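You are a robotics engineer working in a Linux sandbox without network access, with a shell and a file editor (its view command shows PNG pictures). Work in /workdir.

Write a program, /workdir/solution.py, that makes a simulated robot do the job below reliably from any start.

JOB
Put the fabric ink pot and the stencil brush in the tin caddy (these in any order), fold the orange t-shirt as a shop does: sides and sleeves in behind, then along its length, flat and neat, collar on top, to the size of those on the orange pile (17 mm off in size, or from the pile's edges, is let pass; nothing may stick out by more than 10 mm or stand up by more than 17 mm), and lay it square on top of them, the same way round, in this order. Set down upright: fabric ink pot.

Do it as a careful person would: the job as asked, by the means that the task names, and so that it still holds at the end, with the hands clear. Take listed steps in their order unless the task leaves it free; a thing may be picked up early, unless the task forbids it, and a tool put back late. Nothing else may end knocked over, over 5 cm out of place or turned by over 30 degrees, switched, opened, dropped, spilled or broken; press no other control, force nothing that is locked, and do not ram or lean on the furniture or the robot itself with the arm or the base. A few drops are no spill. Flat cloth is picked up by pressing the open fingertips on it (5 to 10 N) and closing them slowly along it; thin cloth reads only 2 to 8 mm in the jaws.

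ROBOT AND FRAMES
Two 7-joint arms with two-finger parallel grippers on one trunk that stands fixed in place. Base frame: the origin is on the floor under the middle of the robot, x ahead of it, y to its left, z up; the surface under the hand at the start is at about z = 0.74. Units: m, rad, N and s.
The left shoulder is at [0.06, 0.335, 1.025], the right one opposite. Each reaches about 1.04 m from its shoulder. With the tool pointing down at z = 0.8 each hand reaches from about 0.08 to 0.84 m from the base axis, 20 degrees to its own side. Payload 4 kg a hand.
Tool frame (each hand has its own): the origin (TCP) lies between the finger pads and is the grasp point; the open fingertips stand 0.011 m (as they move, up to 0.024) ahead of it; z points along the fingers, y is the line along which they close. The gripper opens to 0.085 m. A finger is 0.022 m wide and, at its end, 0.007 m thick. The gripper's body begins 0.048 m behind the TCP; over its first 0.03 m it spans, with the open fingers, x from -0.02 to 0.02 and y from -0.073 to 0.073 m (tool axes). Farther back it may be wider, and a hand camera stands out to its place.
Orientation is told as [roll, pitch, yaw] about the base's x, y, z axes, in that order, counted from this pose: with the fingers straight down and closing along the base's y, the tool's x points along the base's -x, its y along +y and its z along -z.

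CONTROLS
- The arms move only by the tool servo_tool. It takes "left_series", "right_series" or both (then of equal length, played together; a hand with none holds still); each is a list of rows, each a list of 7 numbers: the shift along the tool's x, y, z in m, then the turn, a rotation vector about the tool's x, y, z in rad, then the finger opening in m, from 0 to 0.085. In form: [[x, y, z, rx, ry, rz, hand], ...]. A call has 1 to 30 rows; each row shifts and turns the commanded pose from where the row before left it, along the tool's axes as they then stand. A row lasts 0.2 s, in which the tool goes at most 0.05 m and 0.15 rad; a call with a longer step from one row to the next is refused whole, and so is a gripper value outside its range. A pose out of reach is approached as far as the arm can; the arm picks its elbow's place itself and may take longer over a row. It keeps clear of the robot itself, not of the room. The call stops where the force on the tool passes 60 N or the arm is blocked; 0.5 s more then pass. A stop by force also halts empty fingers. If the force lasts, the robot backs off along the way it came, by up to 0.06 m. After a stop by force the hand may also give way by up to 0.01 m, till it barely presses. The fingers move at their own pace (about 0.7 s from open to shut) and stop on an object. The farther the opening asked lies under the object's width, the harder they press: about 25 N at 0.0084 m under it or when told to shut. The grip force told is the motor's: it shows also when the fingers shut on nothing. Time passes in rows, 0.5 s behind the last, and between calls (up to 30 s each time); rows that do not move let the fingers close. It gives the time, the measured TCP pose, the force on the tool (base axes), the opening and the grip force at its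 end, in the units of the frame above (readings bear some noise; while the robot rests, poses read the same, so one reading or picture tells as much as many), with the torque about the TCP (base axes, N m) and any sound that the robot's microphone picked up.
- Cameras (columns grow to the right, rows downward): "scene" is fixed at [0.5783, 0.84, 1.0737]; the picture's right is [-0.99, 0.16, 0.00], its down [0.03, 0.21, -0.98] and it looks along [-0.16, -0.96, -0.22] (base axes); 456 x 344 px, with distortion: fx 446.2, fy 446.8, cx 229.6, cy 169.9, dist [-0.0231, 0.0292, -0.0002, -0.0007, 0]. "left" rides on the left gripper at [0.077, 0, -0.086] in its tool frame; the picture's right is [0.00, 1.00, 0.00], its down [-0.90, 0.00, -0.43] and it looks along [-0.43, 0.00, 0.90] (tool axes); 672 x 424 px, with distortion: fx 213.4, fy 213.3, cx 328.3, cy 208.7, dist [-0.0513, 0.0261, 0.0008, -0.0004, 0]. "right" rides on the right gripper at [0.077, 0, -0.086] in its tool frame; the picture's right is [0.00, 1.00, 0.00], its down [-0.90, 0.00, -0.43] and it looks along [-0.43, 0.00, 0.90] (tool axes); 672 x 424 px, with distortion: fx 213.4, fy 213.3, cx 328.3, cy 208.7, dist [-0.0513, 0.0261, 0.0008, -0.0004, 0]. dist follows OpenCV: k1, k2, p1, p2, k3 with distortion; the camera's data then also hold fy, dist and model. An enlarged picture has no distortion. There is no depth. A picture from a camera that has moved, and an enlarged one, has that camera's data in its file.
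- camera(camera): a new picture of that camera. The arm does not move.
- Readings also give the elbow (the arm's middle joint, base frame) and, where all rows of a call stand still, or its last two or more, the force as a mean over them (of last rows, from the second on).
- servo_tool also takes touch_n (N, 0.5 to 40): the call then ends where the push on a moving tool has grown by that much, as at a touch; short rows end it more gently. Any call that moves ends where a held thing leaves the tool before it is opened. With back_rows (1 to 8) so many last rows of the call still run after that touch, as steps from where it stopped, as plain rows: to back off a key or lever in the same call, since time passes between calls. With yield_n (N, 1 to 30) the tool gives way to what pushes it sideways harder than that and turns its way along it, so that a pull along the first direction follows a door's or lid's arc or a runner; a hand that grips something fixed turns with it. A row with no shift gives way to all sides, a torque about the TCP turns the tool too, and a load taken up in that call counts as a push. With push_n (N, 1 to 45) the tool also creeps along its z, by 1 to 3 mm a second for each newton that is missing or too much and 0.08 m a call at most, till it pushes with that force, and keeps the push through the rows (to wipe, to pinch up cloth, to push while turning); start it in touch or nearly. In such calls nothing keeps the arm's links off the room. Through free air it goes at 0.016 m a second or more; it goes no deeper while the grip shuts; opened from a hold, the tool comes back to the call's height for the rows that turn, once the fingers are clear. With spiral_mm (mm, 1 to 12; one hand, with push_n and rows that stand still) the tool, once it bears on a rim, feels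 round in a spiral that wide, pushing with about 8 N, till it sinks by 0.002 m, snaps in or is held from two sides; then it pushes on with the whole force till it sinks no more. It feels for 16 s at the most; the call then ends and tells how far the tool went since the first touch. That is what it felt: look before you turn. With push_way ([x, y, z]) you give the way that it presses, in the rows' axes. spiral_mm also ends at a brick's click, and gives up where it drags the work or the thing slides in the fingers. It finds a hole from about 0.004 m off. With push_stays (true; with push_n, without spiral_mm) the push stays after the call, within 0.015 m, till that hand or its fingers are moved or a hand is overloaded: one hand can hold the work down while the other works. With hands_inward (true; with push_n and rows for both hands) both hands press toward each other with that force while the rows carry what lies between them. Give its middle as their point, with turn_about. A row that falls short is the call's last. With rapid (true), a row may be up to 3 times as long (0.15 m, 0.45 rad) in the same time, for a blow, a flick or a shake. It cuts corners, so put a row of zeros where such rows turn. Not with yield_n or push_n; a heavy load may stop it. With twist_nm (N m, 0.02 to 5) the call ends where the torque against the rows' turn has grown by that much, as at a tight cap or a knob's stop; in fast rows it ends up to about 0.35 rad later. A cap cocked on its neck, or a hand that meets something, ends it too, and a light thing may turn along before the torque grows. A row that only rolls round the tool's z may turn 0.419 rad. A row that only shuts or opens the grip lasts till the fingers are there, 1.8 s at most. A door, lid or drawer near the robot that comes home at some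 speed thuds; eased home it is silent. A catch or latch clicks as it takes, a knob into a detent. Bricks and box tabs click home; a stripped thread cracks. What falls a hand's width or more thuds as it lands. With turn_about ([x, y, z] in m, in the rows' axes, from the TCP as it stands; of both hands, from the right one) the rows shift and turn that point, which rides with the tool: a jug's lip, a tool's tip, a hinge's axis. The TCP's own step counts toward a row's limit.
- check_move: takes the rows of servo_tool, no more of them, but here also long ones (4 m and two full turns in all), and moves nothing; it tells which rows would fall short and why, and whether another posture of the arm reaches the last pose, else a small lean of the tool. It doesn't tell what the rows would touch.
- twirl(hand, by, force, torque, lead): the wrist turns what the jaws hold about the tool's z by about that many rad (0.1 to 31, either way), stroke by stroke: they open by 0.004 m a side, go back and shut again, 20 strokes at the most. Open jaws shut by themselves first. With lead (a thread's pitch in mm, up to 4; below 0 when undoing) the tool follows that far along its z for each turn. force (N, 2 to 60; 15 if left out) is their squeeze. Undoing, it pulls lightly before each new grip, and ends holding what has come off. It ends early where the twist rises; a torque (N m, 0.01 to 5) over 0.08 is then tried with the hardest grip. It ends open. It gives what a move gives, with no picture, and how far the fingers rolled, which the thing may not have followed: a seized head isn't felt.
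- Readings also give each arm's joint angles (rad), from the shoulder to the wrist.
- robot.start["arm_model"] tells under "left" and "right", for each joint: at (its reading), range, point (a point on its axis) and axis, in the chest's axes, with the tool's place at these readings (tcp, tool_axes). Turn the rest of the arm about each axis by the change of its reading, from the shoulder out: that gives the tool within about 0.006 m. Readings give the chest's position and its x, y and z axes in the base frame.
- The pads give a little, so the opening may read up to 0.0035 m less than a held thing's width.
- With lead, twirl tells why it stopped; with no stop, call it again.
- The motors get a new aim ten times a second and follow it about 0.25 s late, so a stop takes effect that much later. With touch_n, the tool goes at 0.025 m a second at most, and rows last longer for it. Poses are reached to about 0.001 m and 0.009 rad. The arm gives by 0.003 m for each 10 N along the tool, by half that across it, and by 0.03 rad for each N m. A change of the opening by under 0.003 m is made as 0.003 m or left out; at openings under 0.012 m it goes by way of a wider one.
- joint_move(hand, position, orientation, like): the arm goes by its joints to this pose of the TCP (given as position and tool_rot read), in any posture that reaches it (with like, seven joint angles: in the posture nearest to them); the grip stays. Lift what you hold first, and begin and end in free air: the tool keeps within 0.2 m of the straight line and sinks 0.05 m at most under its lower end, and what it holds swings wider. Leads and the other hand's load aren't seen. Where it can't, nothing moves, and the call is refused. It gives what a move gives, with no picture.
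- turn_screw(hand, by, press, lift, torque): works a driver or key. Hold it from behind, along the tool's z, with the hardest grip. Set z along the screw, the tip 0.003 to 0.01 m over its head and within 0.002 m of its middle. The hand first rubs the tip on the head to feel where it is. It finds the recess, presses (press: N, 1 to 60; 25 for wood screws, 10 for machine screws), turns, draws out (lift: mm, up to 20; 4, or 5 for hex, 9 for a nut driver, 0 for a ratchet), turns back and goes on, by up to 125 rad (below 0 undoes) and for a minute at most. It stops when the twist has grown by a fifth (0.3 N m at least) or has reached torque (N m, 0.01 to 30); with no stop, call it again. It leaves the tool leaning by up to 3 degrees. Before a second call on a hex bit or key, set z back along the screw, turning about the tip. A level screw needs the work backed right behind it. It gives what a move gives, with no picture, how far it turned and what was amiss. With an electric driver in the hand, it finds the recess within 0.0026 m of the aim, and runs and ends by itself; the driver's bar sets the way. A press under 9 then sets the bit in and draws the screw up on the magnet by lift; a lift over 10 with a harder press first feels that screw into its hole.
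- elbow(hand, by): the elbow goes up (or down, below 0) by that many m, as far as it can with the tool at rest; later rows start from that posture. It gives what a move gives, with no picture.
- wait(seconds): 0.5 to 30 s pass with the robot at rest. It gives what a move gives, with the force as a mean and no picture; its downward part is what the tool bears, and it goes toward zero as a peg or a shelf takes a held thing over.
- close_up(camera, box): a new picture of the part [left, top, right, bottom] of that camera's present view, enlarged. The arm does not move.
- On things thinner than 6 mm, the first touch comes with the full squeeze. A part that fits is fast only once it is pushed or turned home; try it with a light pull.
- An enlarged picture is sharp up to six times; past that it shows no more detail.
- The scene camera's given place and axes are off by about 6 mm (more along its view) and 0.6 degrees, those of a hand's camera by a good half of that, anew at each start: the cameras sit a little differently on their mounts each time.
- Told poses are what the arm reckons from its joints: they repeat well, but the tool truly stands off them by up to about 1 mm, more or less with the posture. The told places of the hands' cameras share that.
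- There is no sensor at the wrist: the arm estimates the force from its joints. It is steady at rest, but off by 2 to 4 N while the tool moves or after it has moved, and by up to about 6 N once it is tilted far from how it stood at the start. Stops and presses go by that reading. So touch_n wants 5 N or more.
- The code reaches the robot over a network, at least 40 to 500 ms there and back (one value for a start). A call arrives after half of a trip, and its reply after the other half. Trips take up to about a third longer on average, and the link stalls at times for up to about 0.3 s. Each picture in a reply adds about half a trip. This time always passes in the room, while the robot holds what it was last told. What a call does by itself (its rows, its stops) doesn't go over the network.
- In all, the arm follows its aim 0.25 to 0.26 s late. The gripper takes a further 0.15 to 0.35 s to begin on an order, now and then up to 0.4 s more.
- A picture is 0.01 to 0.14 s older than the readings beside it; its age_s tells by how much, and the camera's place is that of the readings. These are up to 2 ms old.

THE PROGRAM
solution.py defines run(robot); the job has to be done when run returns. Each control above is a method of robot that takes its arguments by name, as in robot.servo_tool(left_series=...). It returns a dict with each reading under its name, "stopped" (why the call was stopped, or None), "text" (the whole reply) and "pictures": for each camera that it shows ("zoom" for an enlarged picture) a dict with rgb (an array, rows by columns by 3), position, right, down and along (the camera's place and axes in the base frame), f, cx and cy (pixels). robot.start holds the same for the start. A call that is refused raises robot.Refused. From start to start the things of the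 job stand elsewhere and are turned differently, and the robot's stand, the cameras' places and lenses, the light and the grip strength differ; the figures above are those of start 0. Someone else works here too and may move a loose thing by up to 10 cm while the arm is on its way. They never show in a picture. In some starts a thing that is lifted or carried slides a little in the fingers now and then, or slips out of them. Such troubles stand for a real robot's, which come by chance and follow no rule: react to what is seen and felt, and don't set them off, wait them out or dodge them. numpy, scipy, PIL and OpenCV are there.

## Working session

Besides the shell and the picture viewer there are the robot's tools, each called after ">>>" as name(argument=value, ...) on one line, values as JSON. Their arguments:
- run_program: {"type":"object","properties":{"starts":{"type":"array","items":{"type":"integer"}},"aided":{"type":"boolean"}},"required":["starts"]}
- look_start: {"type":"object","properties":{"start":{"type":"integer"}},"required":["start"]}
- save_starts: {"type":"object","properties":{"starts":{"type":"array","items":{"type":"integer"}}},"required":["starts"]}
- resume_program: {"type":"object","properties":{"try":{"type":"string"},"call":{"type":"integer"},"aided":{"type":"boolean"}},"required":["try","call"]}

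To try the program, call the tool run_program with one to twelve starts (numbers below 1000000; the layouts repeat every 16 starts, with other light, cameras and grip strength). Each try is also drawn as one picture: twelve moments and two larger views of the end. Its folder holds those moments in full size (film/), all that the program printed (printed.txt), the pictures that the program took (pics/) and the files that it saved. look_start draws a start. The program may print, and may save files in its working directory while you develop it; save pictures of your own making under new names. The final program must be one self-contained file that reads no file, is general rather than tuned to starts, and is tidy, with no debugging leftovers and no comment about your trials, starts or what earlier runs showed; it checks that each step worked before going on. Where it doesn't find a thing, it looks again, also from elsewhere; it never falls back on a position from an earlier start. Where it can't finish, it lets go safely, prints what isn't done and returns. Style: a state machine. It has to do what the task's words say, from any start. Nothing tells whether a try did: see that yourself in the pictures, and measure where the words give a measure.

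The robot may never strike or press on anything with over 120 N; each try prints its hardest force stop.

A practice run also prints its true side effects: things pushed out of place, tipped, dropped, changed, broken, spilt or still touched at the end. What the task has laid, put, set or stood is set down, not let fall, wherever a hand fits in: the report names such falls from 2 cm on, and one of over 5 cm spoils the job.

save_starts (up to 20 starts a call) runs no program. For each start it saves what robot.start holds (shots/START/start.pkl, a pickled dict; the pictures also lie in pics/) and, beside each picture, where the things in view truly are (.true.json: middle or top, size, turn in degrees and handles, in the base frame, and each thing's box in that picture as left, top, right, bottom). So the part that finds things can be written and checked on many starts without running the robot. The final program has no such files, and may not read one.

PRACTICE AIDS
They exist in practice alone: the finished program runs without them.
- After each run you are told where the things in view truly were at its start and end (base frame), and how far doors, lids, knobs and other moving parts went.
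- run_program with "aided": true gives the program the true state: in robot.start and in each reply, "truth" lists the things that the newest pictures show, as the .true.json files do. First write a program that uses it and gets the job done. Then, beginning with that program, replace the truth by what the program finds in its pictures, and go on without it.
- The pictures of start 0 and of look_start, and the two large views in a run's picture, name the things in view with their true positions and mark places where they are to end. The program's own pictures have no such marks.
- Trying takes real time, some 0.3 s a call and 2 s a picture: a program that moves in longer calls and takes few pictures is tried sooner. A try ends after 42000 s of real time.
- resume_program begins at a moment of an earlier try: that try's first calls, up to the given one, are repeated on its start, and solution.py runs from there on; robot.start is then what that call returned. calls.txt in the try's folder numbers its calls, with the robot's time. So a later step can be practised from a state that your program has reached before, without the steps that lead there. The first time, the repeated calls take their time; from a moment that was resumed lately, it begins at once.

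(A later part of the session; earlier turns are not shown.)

```bash
cd /workdir && cat src/p3_find.py src/p4_arms.py
```

```text
# ---------------------------------------------------------------- the shirt, the pile and the caddy

@dataclass(frozen=True)
class Panel:
    """A flat thing: its frame lies in its middle, with u along its length."""
    frame: Frame
    length: float
    width: float
    top: float = CLOTH_Z

    @property
    def foot(self):
        """Its frame, moved to the middle of the end where u is least."""
        return self.frame.moved(u=-self.length / 2)

    def distance(self, point):
        """How far a point lies outside it, seen from above; below zero inside."""
        return float(np.max(np.abs(self.frame.local(point)) - [self.length / 2, self.width / 2]))


def measure_shirt(outline):
    """The open shirt as a panel as wide as its body, with u from the hem to the collar."""
    points = outline[::3]
    tree = cKDTree(outline)
    centre = Frame(*middle(outline))

    def lopsidedness(x):
        frame = centre.moved(turn=x[0]).moved(v=x[1] / 100)
        mirrored = frame.local(points) * [1, -1] @ about("z", frame.yaw)[:2, :2].T + [frame.x, frame.y]
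        return np.minimum(tree.query(mirrored)[0], 0.02).mean()

    rough = min(range(-90, 90, 3), key=lambda turn: lopsidedness([turn, 0]))
    fit = minimize(lopsidedness, [rough, 0], method="Nelder-Mead",
                   options={"initial_simplex": [[rough, 0], [rough + 1, 0], [rough, 0.3]], "xatol": 0.01})
    frame = centre.moved(turn=fit.x[0]).moved(v=fit.x[1] / 100)
    u, v = frame.local(outline).T
    if u[np.abs(v).argmax()] < 0:            # the sleeves are at the collar's end
        frame, u, v = frame.moved(turn=180), -u, -v
    hem = np.median(u[(u < 0) & (np.abs(v) < 0.1)])
    body = (u > hem + 0.02) & (u < hem + 0.15)
    shirt = Panel(frame.moved(u=(hem + u.max()) / 2), u.max() - hem, 2 * np.median(np.abs(v[body])))
    return shirt if fit.fun < 0.005 and 0.3 < shirt.length < 0.6 and np.ptp(v) > shirt.width + 0.05 else None


def side_line(outline, frame, side, span):
    """The edge on one side (1 left, -1 right) of a frame's u axis as a line v = offset + slope * u."""
    u, v = frame.local(outline).T
    chosen = (u > span[0]) & (u < span[1]) & (side * v > 0)
    if chosen.sum() < 20:
        raise Trouble("an edge of the cloth is not where it should be")
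    return robust_line(u[chosen], v[chosen])


def midline(outline, yaw):
    """A frame on the line midway between the side edges of folded cloth, and the width there."""
    frame = Frame(*middle(outline), yaw)
    for _ in range(2):
        u = frame.local(outline)[:, 0]
        left, right = (side_line(outline, frame, side, (u.min() + 0.025, u.max() - 0.04)) for side in (1, -1))
        frame = frame.moved(v=(left[0] + right[0]) / 2, turn=np.degrees(left[1] + right[1]) / 2)
    return frame, left[0] - right[0]


def measure_strip(outline, yaw):
    """The shirt with both sides folded in, with u from the hem to the collar."""
    frame, width = midline(outline, yaw)
    u, v = frame.local(outline).T
    hem = np.median(u[(u < 0) & (np.abs(v) < 0.4 * width)])
    return Panel(frame.moved(u=(hem + u.max()) / 2), u.max() - hem, width)


def measure_stack(outline, yaw, top):
    """The box round a folded shirt, whose print may reach its edge; u runs about along `yaw`."""
    outline = convex(outline)
    frame, _ = midline(outline, yaw)
    seen = frame.local(outline)
    return Panel(frame.moved(*(seen.min(0) + seen.max(0)) / 2), *np.ptp(seen, axis=0), top)


def overhang(view, pile, side):
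    """How far cloth stands out over the far half of the pile on one side (1 left, -1 right)."""
    outward = np.arange(-0.03, 0.045, 0.001)
    points = pile.frame.grid(pile.length * np.arange(0.2, 0.45, 0.01), side * (pile.width / 2 + outward), pile.top + 0.012)
    redness = view.sample(view.redness, points)
    level = (np.median(redness[:, :15]) + np.percentile(redness[:, -8:], 75)) / 2
    edges = outward[np.argmax((redness < level) & (outward > -0.005), axis=1)]
    fringe = 0.005           # the pile's lower shirts show this much beyond the top one
    return max(0.0, np.percentile(edges, 85) - fringe)


CADDY = Panel(Frame(0, 0), length=0.12, width=0.17, top=TABLE_Z + 0.03)
CADDY_FLOOR_Z = TABLE_Z + 0.003
CADDY_WALL = 0.007


def find_caddy(view, near, reach):
    """The grey rectangle of the caddy's size with wood around it, within `reach` of a frame."""
    step, border = 0.002, 0.014
    inside = np.ones((round(CADDY.length / step), round(CADDY.width / step)), np.float32)
    inside = np.pad(inside, round(border / step))
    ring = 1 - inside
    span = np.arange(-reach - 0.1, reach + 0.1, step)

    def best_at(turn):
        frame = Frame(near.x, near.y, turn)
        points = frame.grid(span, span, CADDY.top)
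        grey, wood, clear = (view.sample(mask, points) for mask in (view.masks["grey"], view.masks["warm"], view.clear))

        def total(image, kernel):
            return cv2.matchTemplate(image, kernel, cv2.TM_CCORR) / kernel.sum()

        filled = total(clear - 2 * wood, inside) / np.maximum(total(clear, inside), 0.6)
        framed = total(wood - grey, ring) / np.maximum(total(clear, ring), 0.5)
        score = (filled + framed) / 2 * (total(grey, inside) > 0.25)
        i, j = np.unravel_index(score.argmax(), score.shape)
        offset = span[0] + step * (np.array([i, j]) + (np.array(inside.shape) - 1) / 2)
        return score[i, j], frame.moved(*offset)

    def best_of(turns):
        return max((best_at(turn) for turn in turns), key=lambda found: found[0])

    score, frame = best_of(best_of(range(-90, 90, 10))[1].yaw + np.arange(-6, 7, 1.5))
    return replace(CADDY, frame=frame) if score > 0.6 else None


# ---------------------------------------------------------------- the pot and the brush

@dataclass(frozen=True)
class Kind:
    """A round thing, known in a picture by one part of one colour."""
    name: str
    height: float
    radius: float
    core: str                # the View's mask that shows the core of that part
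    colours: tuple           # and those that show all of it, on one ground or another
    profile: tuple           # that part: (distance from the thing's middle along its axis, radius)
    hold: float              # where along its axis it is gripped


POT = Kind("fabric ink pot", 0.052, 0.024, "dark", ("dark",), ((0.015, 0.0235), (0.026, 0.0235)), 0.012)
BRUSH = Kind("stencil brush", 0.094, 0.012, "blue", ("bluish", "blue"),
             ((-0.006, 0.011), (0.012, 0.012), (0.043, 0.008), (0.047, 0.005)), 0.012)


@dataclass(frozen=True)
class Thing:
    """A pot or brush on the table or over it. When it lies, the frame's u runs from its foot to its top."""
    kind: Kind
    frame: Frame
    upright: bool
    floor: float = TABLE_Z

    def point(self, along=0.0):
        if self.upright:
            return self.frame.point(z=self.floor + self.kind.height / 2 + along)
        return self.frame.point(u=along, z=self.floor + self.kind.radius)

    def surface(self):
        """Points all over the coloured part."""
        angles = np.linspace(0, 2 * np.pi, 20, endpoint=False)[:, None]
        first = heading(self.frame.yaw) if self.upright else UP
        circle = np.cos(angles) * first + np.sin(angles) * heading(self.frame.yaw + 90)
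        return np.vstack([self.point(along) + radius * circle for along, radius in self.kind.profile])


def agreement(thing, view, least_in_view=0.6):
    """Overlap (0 to 1) of the thing's coloured part with that colour in the picture."""
    hull = cv2.convexHull(view.project(thing.surface()).astype(np.float32))[:, 0]
    border = 0.2 * np.sqrt(area(hull)) + 2
    low = np.maximum(hull.min(0) - border, 0).astype(int)
    high = np.minimum(hull.max(0) + border + 1, view.clear.shape[::-1]).astype(int)
    if (high - low).min() < 4:
        return 0.0
    size, scale = high - low, 4
    fine = np.zeros(size[::-1] * scale, np.uint8)
    cv2.fillConvexPoly(fine, np.round(((hull - low + 0.5) * scale - 0.5) * 16).astype(np.int32), 255, shift=4)
    window = np.s_[low[1]:high[1], low[0]:high[0]]
    model = cv2.resize(fine, tuple(map(int, size)), interpolation=cv2.INTER_AREA) / 255 * view.clear[window]
    if model.sum() < least_in_view * area(hull) + 1:
        return 0.0
    masks = (view.masks[colour][window] for colour in thing.kind.colours)
    return max(np.minimum(model, seen).sum() / np.maximum(model, seen).sum() for seen in masks)


def mean_agreement(thing, views):
    """The agreement in the two views that show the thing best."""
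    return np.mean(sorted(agreement(thing, view) for view in views)[-2:])


def guesses(kind, view):
    """For each patch of the right colour and about the right size, the poses that could show so."""
    mask = cv2.morphologyEx(view.masks[kind.core].astype(np.uint8), cv2.MORPH_OPEN, np.ones((3, 3), np.uint8))
    _, _, stats, centres = cv2.connectedComponentsWithStats(mask)
    along = np.mean([ring[0] for ring in kind.profile])
    for size, centre in zip(stats[1:, cv2.CC_STAT_AREA], centres[1:]):
        for upright, yaw in [(True, 0)] + [(False, yaw) for yaw in range(0, 360, 20)]:
            offset = Thing(kind, Frame(0, 0, yaw), upright).point(along)
            x, y, _ = view.ground([centre], offset[2])[0] - offset
            thing = Thing(kind, Frame(x, y, yaw), upright)
            if not 0.25 < size / (area(cv2.convexHull(view.project(thing.surface()).astype(np.float32))) + 1) < 4:
                break
            yield thing


def settle(thing, views):
    """The pose near this one that agrees best with the views."""
    def posed(x):
        turn = 0 if thing.upright else 3 * x[2]
        return replace(thing, frame=thing.frame.moved(x[0] / 1000, x[1] / 1000, turn))

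    fit = minimize(lambda x: -mean_agreement(posed(x), views), np.zeros(3), method="Nelder-Mead",
                   options={"initial_simplex": np.vstack([np.zeros(3), 3 * np.eye(3)]), "xatol": 0.2, "fatol": 0.002})
    return -fit.fun, posed(fit.x)


def find_thing(kind, views, near, reach, upright=None):
    """The pot or brush within `reach` of a point, as all these views show it; None if they don't."""
    found = [thing for view in views for thing in guesses(kind, view)
             if np.linalg.norm(thing.point()[:2] - near[:2]) < reach and upright in (None, thing.upright)]
    found.sort(key=lambda thing: -mean_agreement(thing, views))
    best = [thing for thing in found if thing.upright][:2] + [thing for thing in found if not thing.upright][:4]
    score, thing = max((settle(thing, views) for thing in best), key=lambda fit: fit[0], default=(0, None))
    return thing if score > 0.55 else None


def sag_of(thing, view):
    """How much lower than this the hand's own camera sees a thing that the hand holds."""
    poses = [replace(thing, frame=thing.frame.moved(u=ahead), floor=thing.floor - sag)
             for sag in np.arange(-0.004, 0.031, 0.002) for ahead in np.arange(-0.009, 0.01, 0.0015)]
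    return thing.floor - max(poses, key=lambda pose: agreement(pose, view, 0.2)).floor


# ---------------------------------------------------------------- the arms

class Aim(NamedTuple):
    """Where a hand is to go; what is None stays as it is."""
    position: np.ndarray = None
    axes: np.ndarray = None
    opening: float = None


def tips_at(point, axes, opening=None):
    """The aim that brings the fingertips to a point; a leaning finger's lower corner to its level."""
    corner = FINGER_HALF_WIDTH * abs(axes[2, 0])
    return Aim(point + corner * UP - TIP_AHEAD * axes[:, 2], axes, opening)


def camera_over(point, height, turn=0.0, lean=5.5):
    """The aim that centres the part of a hand's picture that is clear of the fingers on a point.

    With the usual lean the camera then stands right over the point; with more it stands back.
    """
    axes = hand_axes(turn, lean)
    back = height * (np.tan(np.radians(19.5 + lean)) - np.tan(np.radians(30.5 - lean))) / 2
    camera = np.array([point[0], point[1], TABLE_Z + height]) - back * heading(turn)
    return Aim(camera - axes @ CAMERA_IN_TOOL, axes, OPEN)


def jaws(opening, hands=HANDS, rows=1):
    return {**{hand: Aim(opening=opening) for hand in hands}, "rows": rows}


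class Arms:
    """Moves the hands through stations: dicts of an Aim for each hand, and maybe "step" or "rows"."""

    def __init__(self, robot):
        self.robot = robot
        self.readings = dict(robot.start)
        self.asked = {hand: min(OPEN, robot.start[hand + "_grip_width"]) for hand in HANDS}
        self.mounts = {hand: np.zeros(6) for hand in HANDS}
        self.casts = {}

    def call(self, control, **arguments):
        try:
            reply = getattr(self.robot, control)(**arguments)
        except self.robot.Refused as refusal:
            raise Trouble(f"{control} was refused: {refusal}") from refusal
        self.readings.update(reply)
        return reply

    def aim(self, hand):
        """The hand as it stands."""
        axes = Rotation.from_euler("xyz", self.readings[hand + "_tool_rot"]).as_matrix() @ FINGERS_DOWN
        return Aim(np.array(self.readings[hand + "_position"], float), axes, self.asked[hand])

    def width(self, hand):
        return self.readings[hand + "_grip_width"]

    def holds(self, hand):
        return self.width(hand) > self.asked[hand] + 0.002

    def look(self, hand):
        picture = self.call("camera", camera=hand)["pictures"][hand]
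        cast = self.casts.setdefault(hand, colour_cast(picture))
        return View(hand, picture, self.width(hand), self.mounts[hand], cast)

    def poses_through(self, stations, step):
        """For each row, the aims of the hands that the stations name."""
        now = {hand: self.aim(hand) for hand in HANDS if any(hand in station for station in stations)}
        poses = []
        for station in stations:
            goal = {hand: Aim(*(old if new is None else new for old, new in zip(aim, station.get(hand, Aim()))))
                    for hand, aim in now.items()}
            turns = {hand: Rotation.from_matrix(now[hand].axes.T @ goal[hand].axes).as_rotvec() for hand in now}
            needs = [np.linalg.norm(goal[hand].position - now[hand].position) / station.get("step", step) for hand in now]
            needs += [np.linalg.norm(turn) / station.get("turn", 0.13) for turn in turns.values()]
            count = max(station.get("rows", 1), int(np.ceil(max(needs) - 1e-6)))
            for share in np.arange(1, count + 1) / count:
                poses.append({hand: Aim(aim.position + share * (goal[hand].position - aim.position),
                                        aim.axes @ Rotation.from_rotvec(share * turns[hand]).as_matrix(),
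                                        aim.opening + share * (goal[hand].opening - aim.opening))
                              for hand, aim in now.items()})
            now = goal
        return poses

    def play(self, poses, **options):
        """Sends the poses as rows. Returns why the robot stopped, or None."""
        last = {hand: self.aim(hand) for hand in poses[0]}
        for first in range(0, len(poses), 30):
            series = {hand + "_series": [] for hand in last}
            for pose in poses[first:first + 30]:
                for hand, aim in pose.items():
                    shift = last[hand].axes.T @ (aim.position - last[hand].position)
                    turn = Rotation.from_matrix(last[hand].axes.T @ aim.axes).as_rotvec()
                    self.asked[hand] = float(np.clip(aim.opening, 0.0, OPEN))
                    series[hand + "_series"].append([*shift.tolist(), *turn.tolist(), self.asked[hand]])
                    last[hand] = aim
            stopped = self.call("servo_tool", **series, **options)["stopped"]
            if stopped:
                return stopped
        return None

    def miss(self, pose):
        return max(np.linalg.norm(self.aim(hand).position - aim.position) for hand, aim in pose.items())

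    def move(self, *stations, step=0.04, **options):
        """Goes through the stations and comes to rest at the last."""
        poses = self.poses_through((*stations, {"rows": 2}), step)
        stopped = self.play(poses, **options)
        if stopped or self.miss(poses[-1]) > 0.015:
            raise Trouble(stopped or "a hand did not get where it was sent")

    def feel(self, station, force):
        """Goes slowly toward a station until a hand touches something. Returns the way that is left."""
        poses = self.poses_through([station], 0.005)
        self.play(poses, touch_n=force)
        return self.miss(poses[-1])

    def press(self, *stations, force):
        """Works the jaws while the hands press. Cloth that gives way in them ends the call; they then go on."""
        stopped = self.play(self.poses_through(stations, 0.04), push_n=force)
        if stopped and "left the tool" in stopped:
            stopped = self.play(self.poses_through([{**stations[-1], "rows": 3}], 0.04), push_n=force)
        if stopped:
            raise Trouble(stopped)

    def forward(self, hand, angles):
        """The TCP, the tool's axes and a point on each joint, at these joint angles."""
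        model = self.robot.start["arm_model"][hand]
        axes, shift, joints = np.eye(3), np.array(self.robot.start["chest position"], float), []
        for angle, at, point, axis in zip(angles, model["at"], np.array(model["point"]), np.array(model["axis"])):
            joints.append(axes @ point + shift)
            turn = cv2.Rodrigues(axis * (angle - at))[0]
            shift, axes = shift + axes @ (point - turn @ point), axes @ turn
        return axes @ model["tcp"] + shift, axes @ np.array(model["tool_axes"]).T, np.array(joints)

    def shoulder(self, hand):
        return self.forward(hand, self.readings[hand + "_joint angles"])[2][1]

    def reaches(self, hand, aim):
        """Whether the wrist can stand where this aim needs it with the elbow still bent."""
        tcp, _, joints = self.forward(hand, self.readings[hand + "_joint angles"])
        shoulder, elbow, wrist = joints[[1, 3, 5]]
        needed = aim.position - np.linalg.norm(tcp - wrist) * aim.axes[:, 2]
        return np.linalg.norm(needed - shoulder) < np.linalg.norm(elbow - shoulder) + np.linalg.norm(wrist - elbow) - 0.03

    def swing(self, hand, aim, elbow_out=0.0):
        """Goes to an aim by the joints, in the elbow-up posture, swivelled outward by `elbow_out`."""
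        if self.miss({hand: aim}) < 0.002:
            return
        swivel = np.radians(elbow_out if hand == "left" else -elbow_out)

        def error(angles):
            tcp, axes, joints = self.forward(hand, angles)
            reach = (joints[5] - joints[1]) / np.linalg.norm(joints[5] - joints[1])
            side = np.cross(UP, reach) / np.linalg.norm(np.cross(UP, reach))
            elbow = joints[3] - joints[1]
            return np.r_[tcp - aim.position, 0.3 * cv2.Rodrigues(axes.T @ aim.axes)[0].ravel(),
                         0.1 * (np.arctan2(elbow @ side, elbow @ np.cross(reach, side)) - swivel)]

        limits = [-3, -2.1, -3, 0.05, -3, 0.02, -6], [3, 2.1, 3, 2.5, 3, 2.0, 6]
        like = wrap(least_squares(error, [0, 0.7, 0, 1.4, 0, 1.0, 0], bounds=limits, max_nfev=60).x, 2 * np.pi)
        orientation = Rotation.from_matrix(aim.axes @ FINGERS_DOWN).as_euler("xyz")
        stopped = self.call("joint_move", hand=hand, position=aim.position.tolist(),
                            orientation=orientation.tolist(), like=like.tolist())["stopped"]
        if stopped or self.miss({hand: aim}) > 0.015:
            raise Trouble(stopped or "a hand did not get where it was sent")
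```

```bash
cd /workdir && ls runs | tail -15 && cat dev/lays.py && cat dev/judge.py && python3 dev/lays.py 032:104 && ls runs/032_start104/pics | tail -12
```

```text
031_start6
031_start7
031_start9
032_start100
032_start101
032_start102
032_start103
032_start104
032_start105
032_start106
032_start107
032_start108
032_start109
032_start110
032_start111
# lays.py RUN:START ... -> tmp/m.png : the square_up pictures (left,right) ortho at z=.797 with pile box
import sys,glob,cv2,numpy as np; sys.path.insert(0,'/workdir/dev')
from util import *
from ev import pile
rows=[]
for a in sys.argv[1:]:
    r,s=a.split(':'); d=f'runs/{r}_start{s}'; px,py,yaw=pile(int(s))
    F=sorted(glob.glob(d+'/pics/*.png')); i=max(k for k,f in enumerate(F) if 'scene' in f) if any('scene' in f for f in F[4:]) else -6
    T=[]
    for f in [f for f in F[i:] if 'left' in f or 'right' in f][:6]:
        p=loadpic(f)
        im=np.ascontiguousarray(ortho(p,0.797,px-0.15,px+0.1495,py-0.15,py+0.1495,0.001))[:300,:300].copy()
        a_=np.radians(yaw); R=np.array([[np.cos(a_),-np.sin(a_)],[np.sin(a_),np.cos(a_)]])
        q=np.array([[1,1],[1,-1],[-1,-1],[-1,1]])*[0.1145,0.0945]@R.T
        cv2.polylines(im,[np.round(150-q[:,::-1]*1000).astype(np.int32)],True,(0,255,0),1)
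        cv2.putText(im,a+' '+f.split('/')[-1],(2,12),0,0.45,(0,0,255),1); T.append(im)
    T+=[np.zeros_like(T[0])]*(6-len(T)); rows.append(np.hstack(T))
save('tmp/m.png',np.vstack(rows))
# judge.py RUN [starts] -> table + tmp/m.png ; works on unaided runs (mounts refitted from the survey pictures)
import sys,glob,os,pickle,cv2,numpy as np; sys.path.insert(0,'/workdir/dev')
from util import loadpic,save
from ev import pile
G={'__name__':'x'}; exec(''.join(open(f'/workdir/src/{p}.py').read() for p in('p1_base','p2_view','p3_find')),G); globals().update({k:v for k,v in G.items() if k[:2]!='__'})
def V(f,m=None): h='left' if 'left' in f.split('/')[-1] else 'right'; return View(h,loadpic(f),0.085,np.zeros(6) if m is None else m[h],colour_cast(loadpic(first(f,h))))
def first(f,h): return [g for g in hands(f.split('/pics')[0]) if h in g.split('/')[-1]][0]
def hands(d): return [f for f in sorted(glob.glob(d+'/pics/*.png')) if ('left' in f or 'right' in f) and '/000_' not in f]
def mounts(d):
    if not os.path.exists(d+'/mounts.pkl'):
        vs=[V(f) for f in hands(d)[:4]]; P=[convex(o) for o,_ in vs[1].cloth_outlines(CLOTH_Z) if area(o)>0.015]
        pickle.dump(fit_mounts(vs,P[0])[0],open(d+'/mounts.pkl','wb'))
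    return pickle.load(open(d+'/mounts.pkl','rb'))
def top(d,res=0.0006,z=0.797):
    s=int(d.split('start')[1]); P=Frame(*pile(s)); v=V(hands(d)[-1],mounts(d)); rgb=loadpic(hands(d)[-1])['rgb']
    us=np.arange(0.138,-0.138,-res); vs=np.arange(0.125,-0.125,-res); px=v.project(P.grid(us,vs,z)).astype(np.float32)
    im=cv2.remap(rgb,px[...,0],px[...,1],cv2.INTER_CUBIC); g=np.median(im[150:200,100:300,0]); im=np.clip(im*(175/g),0,255).astype(np.uint8)
    q=lambda u,w:(int(round((0.125-w)/res)),int(round((0.138-u)/res)))
    cv2.rectangle(im,q(.1145,.0945),q(-.1145,-.0945),(0,255,0),1)
    for e in(0.017,-0.017):
        for u in np.arange(-.1,.11,.02):
            for sg in(1,-1): cv2.circle(im,q(u,sg*(.0945+e)),1,(0,0,255),-1); cv2.circle(im,q(sg*(.1145+e),u*.8),1,(0,0,255),-1)
    cv2.putText(im,d.split('/')[-1],(2,14),0,0.55,(0,0,255),2)
    o=v.cloth_at(P.point(),z); return im,(None if o is None else P.local(convex(o))*1e3),v,P
def true_box(d,v,P):
    # the shirt's magenta box in the film's right view
    f=cv2.imread(d+'/film.png')[600:,640:].astype(int); m=(f[...,0]>170)&(f[...,2]>170)&(f[...,1]<110)
    sc=400/424; x0=(640-672*sc)/2; c=v.project(P.point(z=0.797))*sc+[x0,0]; r=int(c[1]+25); cols=np.where(m[r-8:r+8].mean(0)>0.6)[0]
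    L,R=cols[cols<c[0]],cols[cols>c[0]]
    if not len(L) or not len(R): return None
    L,R=L.max(),R.min(); rows=np.where(m[:,L+2:R-1].mean(1)>0.7)[0]; T,B=rows[rows<c[1]],rows[rows>c[1]]
    if not len(T) or not len(B): return None
    T,B=T.max(),B.min(); g=lambda x,y,z=0.792:P.local(v.ground([[(x+.5-x0)/sc-.5,(y+.5)/sc-.5]],z))[0]*1e3
    return g(L,c[1]-45)[1],g(R,c[1]-45)[1],g(c[0],T,0.785)[0],g(c[0],B,0.803)[0]
if __name__=='__main__':
    D=sorted(glob.glob(f'runs/{sys.argv[1]}_start*'),key=lambda s:int(s.split('start')[1]))
    if sys.argv[2:]: D=[d for d in D if d.split('start')[1] in sys.argv[2:]]
    T=[]
    for d in D:
        try: im,o,v,P=top(d)
        except Exception as e: print(d,'ERR',e); continue
        T.append(im); s='%-18s'%d[5:]
        if o is not None: s+=' outline L %+3.0f R %+3.0f far %+3.0f near %+3.0f size %3.0fx%3.0f'%(o[:,1].max()-94.5,-o[:,1].min()-94.5,o[:,0].max()-114.5,-o[:,0].min()-114.5,np.ptp(o[:,1]),np.ptp(o[:,0]))
        b=true_box(d,v,P)
        if b: s+=' | box L %+3.0f R %+3.0f far %+3.0f near %+3.0f size %3.0fx%3.0f'%(b[0]-94.5,-b[1]-94.5,b[2]-114.5,-b[3]-114.5,b[0]-b[1],b[2]-b[3])
        print(s,'|',' / '.join(open(d+'/printed.txt').read().strip().split('\n'))[:150])
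    T+=[np.zeros_like(T[0])]*(-len(T)%4)
    save('tmp/m.png',np.vstack([np.hstack(T[i:i+4]) for i in range(0,len(T),4)]))
122_right.json
122_right.png
133_left.json
133_left.png
134_right.json
134_right.png
136_left.json
136_left.png
137_right.json
137_right.png
144_right.json
144_right.png
```

View /workdir/tmp/m.png

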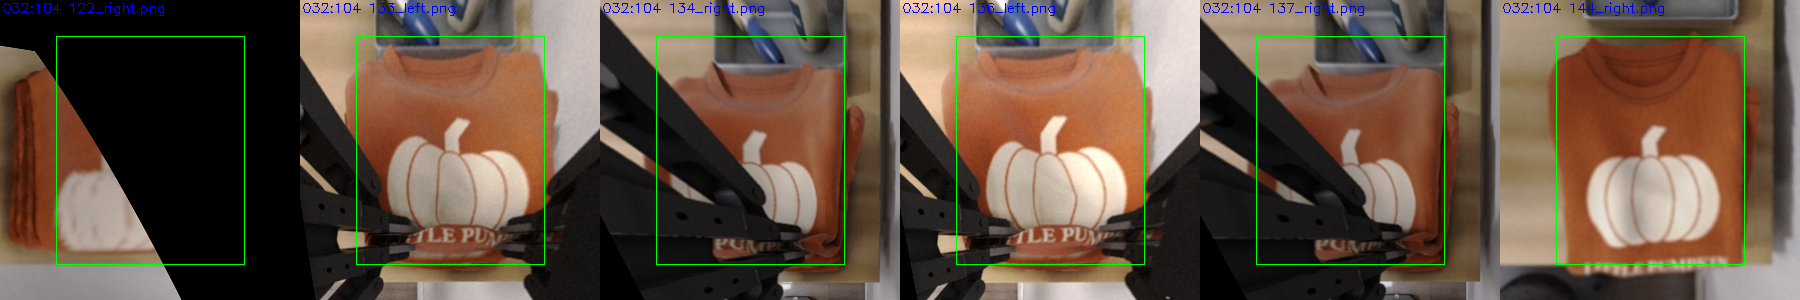

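>>> run_program(starts=[300,301,302,303,304,305,306,307,308,309,310,311])

```text
start 300: the program ran to its end; ended at 326 s after 133 calls; force stops 0; side effects: none; picture: runs/037_start300/film.png
truly, at the start (base frame, m): fabric ink pot middle [0.56, -0.203, 0.766], turned -90.0 degrees; tin caddy top [0.735, -0.365, 0.743], turned -90.0 degrees; stencil brush middle [0.536, 0.324, 0.752], turned -72.0 degrees; orange t-shirt middle [0.646, -0.005, 0.742], its own corners (two of the hem, then the upper outer ends) [[0.415, 0.162, 0.742], [0.415, -0.171, 0.742], [0.761, -0.257, 0.743], [0.761, 0.247, 0.743]], the middle of its top edge [0.849, -0.005, 0.742], 100% lying open; folded orange t-shirt middle [0.536, -0.36, 0.771], turned -89.0 degrees; folded orange t-shirt middle [0.535, -0.368, 0.75], turned -91.0 degrees; checked napkin middle [0.607, 0.469, 0.76], its own corners [[0.706, 0.527, 0.741], [0.652, 0.406, 0.741], [0.652, 0.416, 0.756], [0.493, 0.545, 0.741]], 28% lying open; tin caddy middle [0.735, -0.365, 0.755], turned -90.0 degrees
truly, at the end (base frame, m): fabric ink pot middle [0.751, -0.398, 0.77], turned 61.0 degrees; tin caddy top [0.735, -0.365, 0.743], turned -90.0 degrees; stencil brush middle [0.735, -0.327, 0.756], turned -52.0 degrees; orange t-shirt middle [0.519, -0.362, 0.795], its own corners (two of the hem, then the upper outer ends) [[0.604, -0.32, 0.789], [0.608, -0.403, 0.785], [0.583, -0.327, 0.802], [0.564, -0.369, 0.792]], the middle of its top edge [0.637, -0.369, 0.783], 30% lying open; folded orange t-shirt middle [0.536, -0.36, 0.771], turned -89.0 degrees; folded orange t-shirt middle [0.535, -0.368, 0.75], turned -91.0 degrees; tin caddy middle [0.735, -0.365, 0.755], turned -90.0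 degrees
The job is done.

start 301: the program ran to its end; ended at 326 s after 120 calls; force stops 0; side effects: none; picture: runs/037_start301/film.png
truly, at the start (base frame, m): fabric ink pot middle [0.578, -0.208, 0.766], turned -85.0 degrees; tin caddy top [0.785, -0.365, 0.743], turned -90.0 degrees; stencil brush middle [0.535, 0.266, 0.752], turned -17.0 degrees; orange t-shirt middle [0.696, -0.005, 0.742], its own corners (two of the hem, then the upper outer ends) [[0.465, 0.162, 0.742], [0.465, -0.171, 0.742], [0.811, -0.257, 0.743], [0.811, 0.247, 0.743]], the middle of its top edge [0.899, -0.005, 0.742], 100% lying open; folded orange t-shirt middle [0.586, -0.36, 0.771], turned -89.0 degrees; folded orange t-shirt middle [0.585, -0.368, 0.75], turned -91.0 degrees; checked napkin middle [0.657, 0.469, 0.76], its own corners [[0.756, 0.527, 0.741], [0.702, 0.406, 0.741], [0.702, 0.416, 0.756], [0.543, 0.545, 0.741]], 28% lying open
truly, at the end (base frame, m): fabric ink pot middle [0.801, -0.395, 0.77], turned -175.0 degrees; tin caddy top [0.785, -0.365, 0.743], turned -90.0 degrees; stencil brush middle [0.784, -0.328, 0.756], turned -52.0 degrees; orange t-shirt middle [0.574, -0.36, 0.793], its own corners (two of the hem, then the upper outer ends) [[0.664, -0.312, 0.789], [0.666, -0.397, 0.786], [0.634, -0.301, 0.799], [0.627, -0.39, 0.791]], the middle of its top edge [0.695, -0.366, 0.783], 29% lying open; folded orange t-shirt middle [0.586, -0.36, 0.771], turned -89.0 degrees; folded orange t-shirt middle [0.585, -0.368, 0.75], turned -91.0 degrees; tin caddy middle [0.785, -0.365, 0.755], turned -90.0 degrees; checked napkin middle [0.657, 0.469, 0.76], its own corners [[0.756, 0.527, 0.741], [0.702, 0.406, 0.741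], [0.702, 0.416, 0.756], [0.543, 0.545, 0.741]], 28% lying open
The job is done.

start 302: the program ran to its end; ended at 286 s after 114 calls; force stops 0; side effects: none; picture: runs/037_start302/film.png
truly, at the start (base frame, m): fabric ink pot middle [0.481, -0.212, 0.766], turned -94.0 degrees; tin caddy top [0.735, -0.365, 0.743], turned -90.0 degrees; stencil brush middle [0.523, 0.214, 0.752], turned 153.0 degrees; orange t-shirt middle [0.646, -0.005, 0.742], its own corners (two of the hem, then the upper outer ends) [[0.415, 0.162, 0.742], [0.415, -0.171, 0.742], [0.761, -0.257, 0.743], [0.761, 0.247, 0.743]], the middle of its top edge [0.849, -0.005, 0.742], 100% lying open; folded orange t-shirt middle [0.536, -0.36, 0.771], turned -89.0 degrees; folded orange t-shirt middle [0.535, -0.368, 0.75], turned -91.0 degrees; tin caddy middle [0.735, -0.365, 0.755], turned -90.0 degrees
truly, at the end (base frame, m): fabric ink pot middle [0.76, -0.403, 0.77], turned 176.0 degrees; tin caddy top [0.735, -0.365, 0.743], turned -90.0 degrees; stencil brush middle [0.735, -0.331, 0.756], turned 128.0 degrees; orange t-shirt middle [0.523, -0.36, 0.795], its own corners (two of the hem, then the upper outer ends) [[0.614, -0.288, 0.787], [0.605, -0.402, 0.783], [0.584, -0.312, 0.801], [0.572, -0.367, 0.794]], the middle of its top edge [0.642, -0.358, 0.783], 29% lying open; folded orange t-shirt middle [0.536, -0.36, 0.771], turned -89.0 degrees; folded orange t-shirt middle [0.535, -0.368, 0.75], turned -91.0 degrees; tin caddy middle [0.735, -0.365, 0.755], turned -90.0 degrees
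The job is done.

start 303: the program ran to its end; ended at 312 s after 116 calls; force stops 0; side effects: none; picture: runs/037_start303/film.png
truly, at the start (base frame, m): fabric ink pot middle [0.513, -0.206, 0.766], turned -102.0 degrees; tin caddy top [0.735, -0.365, 0.743], turned -90.0 degrees; stencil brush middle [0.615, 0.241, 0.752], turned -26.0 degrees; orange t-shirt middle [0.646, -0.005, 0.742], its own corners (two of the hem, then the upper outer ends) [[0.415, 0.162, 0.742], [0.415, -0.171, 0.742], [0.761, -0.257, 0.743], [0.761, 0.247, 0.743]], the middle of its top edge [0.849, -0.005, 0.742], 100% lying open; folded orange t-shirt middle [0.536, -0.36, 0.771], turned -89.0 degrees; folded orange t-shirt middle [0.535, -0.368, 0.75], turned -91.0 degrees; tin caddy middle [0.735, -0.365, 0.755], turned -90.0 degrees; checked napkin middle [0.607, 0.469, 0.76], its own corners [[0.706, 0.527, 0.741], [0.652, 0.406, 0.741], [0.652, 0.416, 0.756], [0.493, 0.545, 0.741]], 28% lying open
truly, at the end (base frame, m): fabric ink pot middle [0.754, -0.403, 0.77], turned 163.0 degrees; tin caddy top [0.735, -0.365, 0.743], turned -90.0 degrees; stencil brush middle [0.74, -0.328, 0.756], turned 128.0 degrees; orange t-shirt middle [0.519, -0.358, 0.794], its own corners (two of the hem, then the upper outer ends) [[0.607, -0.324, 0.787], [0.598, -0.401, 0.787], [0.57, -0.315, 0.803], [0.577, -0.373, 0.788]], the middle of its top edge [0.64, -0.362, 0.783], 31% lying open; folded orange t-shirt middle [0.536, -0.36, 0.771], turned -89.0 degrees; folded orange t-shirt middle [0.535, -0.368, 0.75], turned -91.0 degrees; tin caddy middle [0.735, -0.365, 0.755], turned -90.0 degrees
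inspect: the t-shirt stands out over the pile
Not done: lay it square on the pile.

start 304: the program ran to its end; ended at 285 s after 94 calls; force stops 0; side effects: none; picture: runs/037_start304/film.png
truly, at the start (base frame, m): fabric ink pot middle [0.51, -0.214, 0.766], turned -98.0 degrees; tin caddy top [0.735, -0.365, 0.743], turned -90.0 degrees; stencil brush middle [0.545, 0.254, 0.787], turned -113.0 degrees; orange t-shirt middle [0.646, -0.005, 0.742], its own corners (two of the hem, then the upper outer ends) [[0.415, 0.162, 0.742], [0.415, -0.171, 0.742], [0.761, -0.257, 0.743], [0.761, 0.247, 0.743]], the middle of its top edge [0.849, -0.005, 0.742], 100% lying open; folded orange t-shirt middle [0.536, -0.36, 0.771], turned -89.0 degrees; folded orange t-shirt middle [0.535, -0.368, 0.75], turned -91.0 degrees; tin caddy middle [0.735, -0.365, 0.755], turned -90.0 degrees; checked napkin middle [0.607, 0.469, 0.76], its own corners [[0.706, 0.527, 0.741], [0.652, 0.406, 0.741], [0.652, 0.416, 0.756], [0.493, 0.545, 0.741]], 28% lying open
truly, at the end (base frame, m): fabric ink pot middle [0.755, -0.397, 0.77], turned 171.0 degrees; tin caddy top [0.735, -0.365, 0.743], turned -90.0 degrees; stencil brush middle [0.76, -0.328, 0.791], turned -164.0 degrees; orange t-shirt middle [0.523, -0.361, 0.797], its own corners (two of the hem, then the upper outer ends) [[0.596, -0.311, 0.786], [0.607, -0.412, 0.786], [0.586, -0.319, 0.806], [0.576, -0.391, 0.788]], the middle of its top edge [0.641, -0.357, 0.783], 29% lying open; folded orange t-shirt middle [0.536, -0.36, 0.771], turned -89.0 degrees; folded orange t-shirt middle [0.535, -0.368, 0.75], turned -91.0 degrees; tin caddy middle [0.735, -0.365, 0.755], turned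 -90.0 degrees
The job is done.

start 305: the program ran to its end; ended at 258 s after 97 calls; force stops 0; side effects: none; picture: runs/037_start305/film.png
truly, at the start (base frame, m): fabric ink pot middle [0.573, -0.209, 0.766], turned -89.0 degrees; tin caddy top [0.735, -0.365, 0.743], turned -90.0 degrees; stencil brush middle [0.595, 0.273, 0.787], turned -57.0 degrees; orange t-shirt middle [0.646, -0.005, 0.742], its own corners (two of the hem, then the upper outer ends) [[0.415, 0.162, 0.742], [0.415, -0.171, 0.742], [0.761, -0.257, 0.743], [0.761, 0.247, 0.743]], the middle of its top edge [0.849, -0.005, 0.742], 100% lying open; folded orange t-shirt middle [0.536, -0.36, 0.771], turned -89.0 degrees; folded orange t-shirt middle [0.535, -0.368, 0.75], turned -91.0 degrees; tin caddy middle [0.735, -0.365, 0.755], turned -90.0 degrees
truly, at the end (base frame, m): fabric ink pot middle [0.754, -0.396, 0.77], turned 179.0 degrees; tin caddy top [0.735, -0.365, 0.743], turned -90.0 degrees; stencil brush middle [0.756, -0.326, 0.791], turned -107.0 degrees; orange t-shirt middle [0.523, -0.363, 0.796], its own corners (two of the hem, then the upper outer ends) [[0.61, -0.327, 0.786], [0.605, -0.408, 0.789], [0.591, -0.331, 0.802], [0.564, -0.376, 0.797]], the middle of its top edge [0.64, -0.361, 0.783], 29% lying open; folded orange t-shirt middle [0.536, -0.36, 0.771], turned -89.0 degrees; folded orange t-shirt middle [0.535, -0.368, 0.75], turned -91.0 degrees; tin caddy middle [0.735, -0.365, 0.755], turned -90.0 degrees
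The job is done.

start 306: the program ran to its end; ended at 258 s after 98 calls; force stops 0; side effects: none; picture: runs/037_start306/film.png
truly, at the start (base frame, m): fabric ink pot middle [0.564, -0.206, 0.766], turned -87.0 degrees; tin caddy top [0.735, -0.365, 0.743], turned -90.0 degrees; stencil brush middle [0.5, 0.181, 0.787], turned -96.0 degrees; orange t-shirt middle [0.646, -0.005, 0.742], its own corners (two of the hem, then the upper outer ends) [[0.415, 0.162, 0.742], [0.415, -0.171, 0.742], [0.761, -0.257, 0.743], [0.761, 0.247, 0.743]], the middle of its top edge [0.849, -0.005, 0.742], 100% lying open; folded orange t-shirt middle [0.536, -0.36, 0.771], turned -89.0 degrees; folded orange t-shirt middle [0.535, -0.368, 0.75], turned -91.0 degrees; checked napkin middle [0.607, 0.469, 0.76], its own corners [[0.706, 0.527, 0.741], [0.652, 0.406, 0.741], [0.652, 0.416, 0.756], [0.493, 0.545, 0.741]], 28% lying open
truly, at the end (base frame, m): fabric ink pot middle [0.754, -0.397, 0.77], turned -180.0 degrees; tin caddy top [0.735, -0.365, 0.743], turned -90.0 degrees; stencil brush middle [0.759, -0.327, 0.791], turned -146.0 degrees; orange t-shirt middle [0.523, -0.36, 0.794], its own corners (two of the hem, then the upper outer ends) [[0.601, -0.311, 0.787], [0.595, -0.403, 0.787], [0.597, -0.346, 0.783], [0.569, -0.362, 0.793]], the middle of its top edge [0.643, -0.357, 0.783], 32% lying open; folded orange t-shirt middle [0.536, -0.36, 0.771], turned -89.0 degrees; folded orange t-shirt middle [0.535, -0.368, 0.75], turned -91.0 degrees; tin caddy middle [0.735, -0.365, 0.755], turned -90.0 degrees
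inspect: the t-shirt stands out over the pile
Not done: lay it square on the pile.

start 307: the program ran to its end; ended at 294 s after 111 calls; force stops 0; side effects: none; picture: runs/037_start307/film.png
truly, at the start (base frame, m): fabric ink pot middle [0.559, -0.208, 0.766], turned -77.0 degrees; tin caddy top [0.735, -0.365, 0.743], turned -90.0 degrees; stencil brush middle [0.562, 0.296, 0.752], turned 133.0 degrees; orange t-shirt middle [0.646, -0.005, 0.742], its own corners (two of the hem, then the upper outer ends) [[0.415, 0.161, 0.742], [0.415, -0.172, 0.742], [0.761, -0.258, 0.743], [0.761, 0.247, 0.743]], the middle of its top edge [0.849, -0.005, 0.742], 100% lying open; folded orange t-shirt middle [0.536, -0.36, 0.771], turned -89.0 degrees; folded orange t-shirt middle [0.535, -0.368, 0.75], turned -91.0 degrees; tin caddy middle [0.735, -0.365, 0.755], turned -90.0 degrees; checked napkin middle [0.607, 0.469, 0.76], its own corners [[0.706, 0.527, 0.741], [0.653, 0.406, 0.741], [0.652, 0.416, 0.756], [0.493, 0.545, 0.741]], 28% lying open
truly, at the end (base frame, m): fabric ink pot middle [0.756, -0.402, 0.77], turned -168.0 degrees; tin caddy top [0.735, -0.365, 0.743], turned -90.0 degrees; stencil brush middle [0.734, -0.332, 0.756], turned 128.0 degrees; orange t-shirt middle [0.524, -0.363, 0.795], its own corners (two of the hem, then the upper outer ends) [[0.618, -0.324, 0.791], [0.6, -0.413, 0.784], [0.579, -0.308, 0.802], [0.577, -0.407, 0.794]], the middle of its top edge [0.644, -0.36, 0.783], 29% lying open; folded orange t-shirt middle [0.536, -0.36, 0.771], turned -89.0 degrees; folded orange t-shirt middle [0.535, -0.368, 0.75], turned -91.0 degrees; tin caddy middle [0.735, -0.365, 0.755], turned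 -90.0 degrees
The job is done.

start 308: the program ran to its end; ended at 284 s after 107 calls; force stops 0; side effects: none; picture: runs/037_start308/film.png
truly, at the start (base frame, m): fabric ink pot middle [0.506, -0.214, 0.766], turned -80.0 degrees; tin caddy top [0.735, -0.365, 0.743], turned -90.0 degrees; stencil brush middle [0.465, 0.197, 0.787], turned -119.0 degrees; orange t-shirt middle [0.646, -0.005, 0.742], its own corners (two of the hem, then the upper outer ends) [[0.415, 0.162, 0.742], [0.415, -0.171, 0.742], [0.761, -0.257, 0.743], [0.761, 0.247, 0.743]], the middle of its top edge [0.849, -0.005, 0.742], 100% lying open; folded orange t-shirt middle [0.536, -0.36, 0.771], turned -89.0 degrees; folded orange t-shirt middle [0.535, -0.368, 0.75], turned -91.0 degrees; tin caddy middle [0.735, -0.365, 0.755], turned -90.0 degrees
truly, at the end (base frame, m): fabric ink pot middle [0.757, -0.398, 0.77], turned -170.0 degrees; tin caddy top [0.735, -0.365, 0.743], turned -90.0 degrees; stencil brush middle [0.76, -0.329, 0.791], turned -172.0 degrees; orange t-shirt middle [0.518, -0.359, 0.793], its own corners (two of the hem, then the upper outer ends) [[0.594, -0.297, 0.785], [0.611, -0.428, 0.786], [0.587, -0.32, 0.793], [0.578, -0.39, 0.787]], the middle of its top edge [0.641, -0.352, 0.783], 30% lying open; folded orange t-shirt middle [0.536, -0.36, 0.771], turned -89.0 degrees; folded orange t-shirt middle [0.535, -0.368, 0.75], turned -91.0 degrees; tin caddy middle [0.735, -0.365, 0.755], turned -90.0 degrees; checked napkin middle [0.607, 0.469, 0.76], its own corners [[0.706, 0.527, 0.741], [0.652, 0.406, 0.741], [0.652, 0.416, 0.756], [0.493, 0.545, 0.741]], 28% lying open
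inspect: the t-shirt stands out over the pile
Not done: lay it square on the pile.

start 309: the program ran to its end; ended at 251 s after 100 calls; force stops 0; side effects: none; picture: runs/037_start309/film.png
truly, at the start (base frame, m): fabric ink pot middle [0.499, -0.257, 0.766], turned -91.0 degrees; tin caddy top [0.735, -0.415, 0.743], turned -90.0 degrees; stencil brush middle [0.542, 0.18, 0.787], turned -120.0 degrees; orange t-shirt middle [0.646, -0.055, 0.742], its own corners (two of the hem, then the upper outer ends) [[0.415, 0.112, 0.742], [0.415, -0.221, 0.742], [0.761, -0.307, 0.743], [0.761, 0.197, 0.743]], the middle of its top edge [0.849, -0.055, 0.742], 100% lying open; folded orange t-shirt middle [0.536, -0.41, 0.771], turned -89.0 degrees; folded orange t-shirt middle [0.535, -0.418, 0.75], turned -91.0 degrees; tin caddy middle [0.735, -0.415, 0.755], turned -90.0 degrees
truly, at the end (base frame, m): fabric ink pot middle [0.756, -0.45, 0.77], turned 176.0 degrees; tin caddy top [0.735, -0.415, 0.743], turned -90.0 degrees; stencil brush middle [0.759, -0.38, 0.791], turned -168.0 degrees; orange t-shirt middle [0.522, -0.411, 0.796], its own corners (two of the hem, then the upper outer ends) [[0.593, -0.366, 0.787], [0.581, -0.43, 0.79], [0.595, -0.371, 0.799], [0.583, -0.456, 0.795]], the middle of its top edge [0.644, -0.411, 0.783], 28% lying open; folded orange t-shirt middle [0.536, -0.41, 0.771], turned -89.0 degrees; folded orange t-shirt middle [0.535, -0.418, 0.75], turned -91.0 degrees; tin caddy middle [0.735, -0.415, 0.755], turned -90.0 degrees; checked napkin middle [0.607, 0.419, 0.76], its own corners [[0.706, 0.477, 0.741], [0.652, 0.356, 0.741], [0.652, 0.366, 0.756], [0.493, 0.495, 0.741]], 28%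 lying open
The job is done.

start 310: the program ran to its end; ended at 257 s after 97 calls; force stops 0; side effects: none; picture: runs/037_start310/film.png
truly, at the start (base frame, m): fabric ink pot middle [0.48, -0.205, 0.766], turned -82.0 degrees; tin caddy top [0.735, -0.365, 0.743], turned -90.0 degrees; stencil brush middle [0.587, 0.258, 0.787], turned -116.0 degrees; orange t-shirt middle [0.646, -0.005, 0.742], its own corners (two of the hem, then the upper outer ends) [[0.415, 0.162, 0.742], [0.415, -0.171, 0.742], [0.761, -0.257, 0.743], [0.761, 0.247, 0.743]], the middle of its top edge [0.849, -0.005, 0.742], 100% lying open; folded orange t-shirt middle [0.536, -0.36, 0.771], turned -89.0 degrees; folded orange t-shirt middle [0.535, -0.368, 0.75], turned -91.0 degrees; tin caddy middle [0.735, -0.365, 0.755], turned -90.0 degrees; checked napkin middle [0.607, 0.469, 0.76], its own corners [[0.706, 0.527, 0.741], [0.652, 0.406, 0.741], [0.652, 0.416, 0.756], [0.493, 0.545, 0.741]], 28% lying open
truly, at the end (base frame, m): fabric ink pot middle [0.754, -0.398, 0.77], turned -173.0 degrees; tin caddy top [0.735, -0.365, 0.743], turned -90.0 degrees; stencil brush middle [0.758, -0.327, 0.791], turned -165.0 degrees; orange t-shirt middle [0.524, -0.36, 0.796], its own corners (two of the hem, then the upper outer ends) [[0.618, -0.296, 0.788], [0.608, -0.413, 0.787], [0.584, -0.316, 0.81], [0.583, -0.385, 0.794]], the middle of its top edge [0.641, -0.362, 0.783], 30% lying open; folded orange t-shirt middle [0.536, -0.36, 0.771], turned -89.0 degrees; folded orange t-shirt middle [0.535, -0.368, 0.75], turned -91.0 degrees; tin caddy middle [0.735, -0.365, 0.755], turned -90.0 degrees; checked napkin middle [0.607, 0.469, 0.76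], its own corners [[0.706, 0.527, 0.741], [0.652, 0.406, 0.741], [0.652, 0.416, 0.756], [0.493, 0.545, 0.741]], 28% lying open
The job is done.

start 311: the program ran to its end; ended at 287 s after 97 calls; force stops 0; side effects: none; picture: runs/037_start311/film.png
truly, at the start (base frame, m): fabric ink pot middle [0.48, -0.207, 0.766], turned -101.0 degrees; tin caddy top [0.735, -0.365, 0.743], turned -90.0 degrees; stencil brush middle [0.573, 0.186, 0.787], turned -126.0 degrees; orange t-shirt middle [0.646, -0.005, 0.742], its own corners (two of the hem, then the upper outer ends) [[0.415, 0.162, 0.742], [0.415, -0.171, 0.742], [0.761, -0.257, 0.743], [0.761, 0.247, 0.743]], the middle of its top edge [0.849, -0.005, 0.742], 100% lying open; folded orange t-shirt middle [0.536, -0.36, 0.771], turned -89.0 degrees; folded orange t-shirt middle [0.535, -0.368, 0.75], turned -91.0 degrees; tin caddy middle [0.735, -0.365, 0.755], turned -90.0 degrees
truly, at the end (base frame, m): fabric ink pot middle [0.754, -0.399, 0.77], turned 168.0 degrees; tin caddy top [0.735, -0.365, 0.743], turned -90.0 degrees; stencil brush middle [0.758, -0.326, 0.791], turned -171.0 degrees; orange t-shirt middle [0.521, -0.36, 0.797], its own corners (two of the hem, then the upper outer ends) [[0.591, -0.313, 0.785], [0.583, -0.403, 0.786], [0.595, -0.33, 0.798], [0.567, -0.385, 0.792]], the middle of its top edge [0.642, -0.36, 0.783], 29% lying open; folded orange t-shirt middle [0.536, -0.36, 0.771], turned -89.0 degrees; folded orange t-shirt middle [0.535, -0.368, 0.75], turned -91.0 degrees; tin caddy middle [0.735, -0.365, 0.755], turned -90.0 degrees; checked napkin middle [0.607, 0.469, 0.76], its own corners [[0.706, 0.527, 0.741], [0.652, 0.406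, 0.741], [0.652, 0.416, 0.756], [0.493, 0.545, 0.741]], 28% lying open
The job is done.
```

```bash
cd /workdir && ls runs | sed 's/_start.*//' | uniq -c | tail -8 && cp -r src tmp/src_037 && python3 dev/judge.py 037
```

```text
     12 026
     12 027
     12 028
     12 029
     12 030
     12 031
     12 032
     12 037
037_start300       outline L  +7 R  +9 far  -0 near  +5 size 205x234 | The job is done.
037_start301       outline L  +4 R  -2 far  +5 near  -2 size 190x232 | box L +10 R  -0 far +11 near  +5 size 198x245 | The job is done.
037_start302       outline L  +3 R  +5 far  +3 near  -1 size 197x231 | The job is done.
037_start303       outline L +12 R  +7 far  +1 near  +6 size 208x236 | inspect: the t-shirt stands out over the pile / Not done: lay it square on the pile.
037_start304       outline L  +2 R  +5 far  +4 near  -1 size 196x232 | The job is done.
037_start305       outline L  -0 R  +8 far  +2 near  +1 size 197x233 | The job is done.
037_start306       outline L +17 R +17 far  +9 near  -2 size 223x236 | box L +21 R +23 far +12 near  +5 size 234x246 | inspect: the t-shirt stands out over the pile / Not done: lay it square on the pile.
037_start307       outline L  -1 R  +4 far  +3 near  +1 size 192x233 | box L  +6 R  +8 far  +8 near  +8 size 203x246 | The job is done.
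037_start308       outline L +11 R  +5 far  +6 near  +3 size 206x238 | box L +13 R +10 far  +9 near +12 size 212x250 | inspect: the t-shirt stands out over the pile / Not done: lay it square on the pile.
037_start309       outline L  -3 R  +7 far  +5 near  +1 size 192x235 | box L  +3 R +14 far +10 near  +9 size 206x248 | The job is done.
037_start310       outline L  +5 R  +7 far  +4 near  +0 size 201x233 | box L  +7 R +11 far  +9 near  +2 size 207x240 | The job is done.
037_start311       outline L  +5 R  +4 far  +4 near  -3 size 199x230 | The job is done.
```

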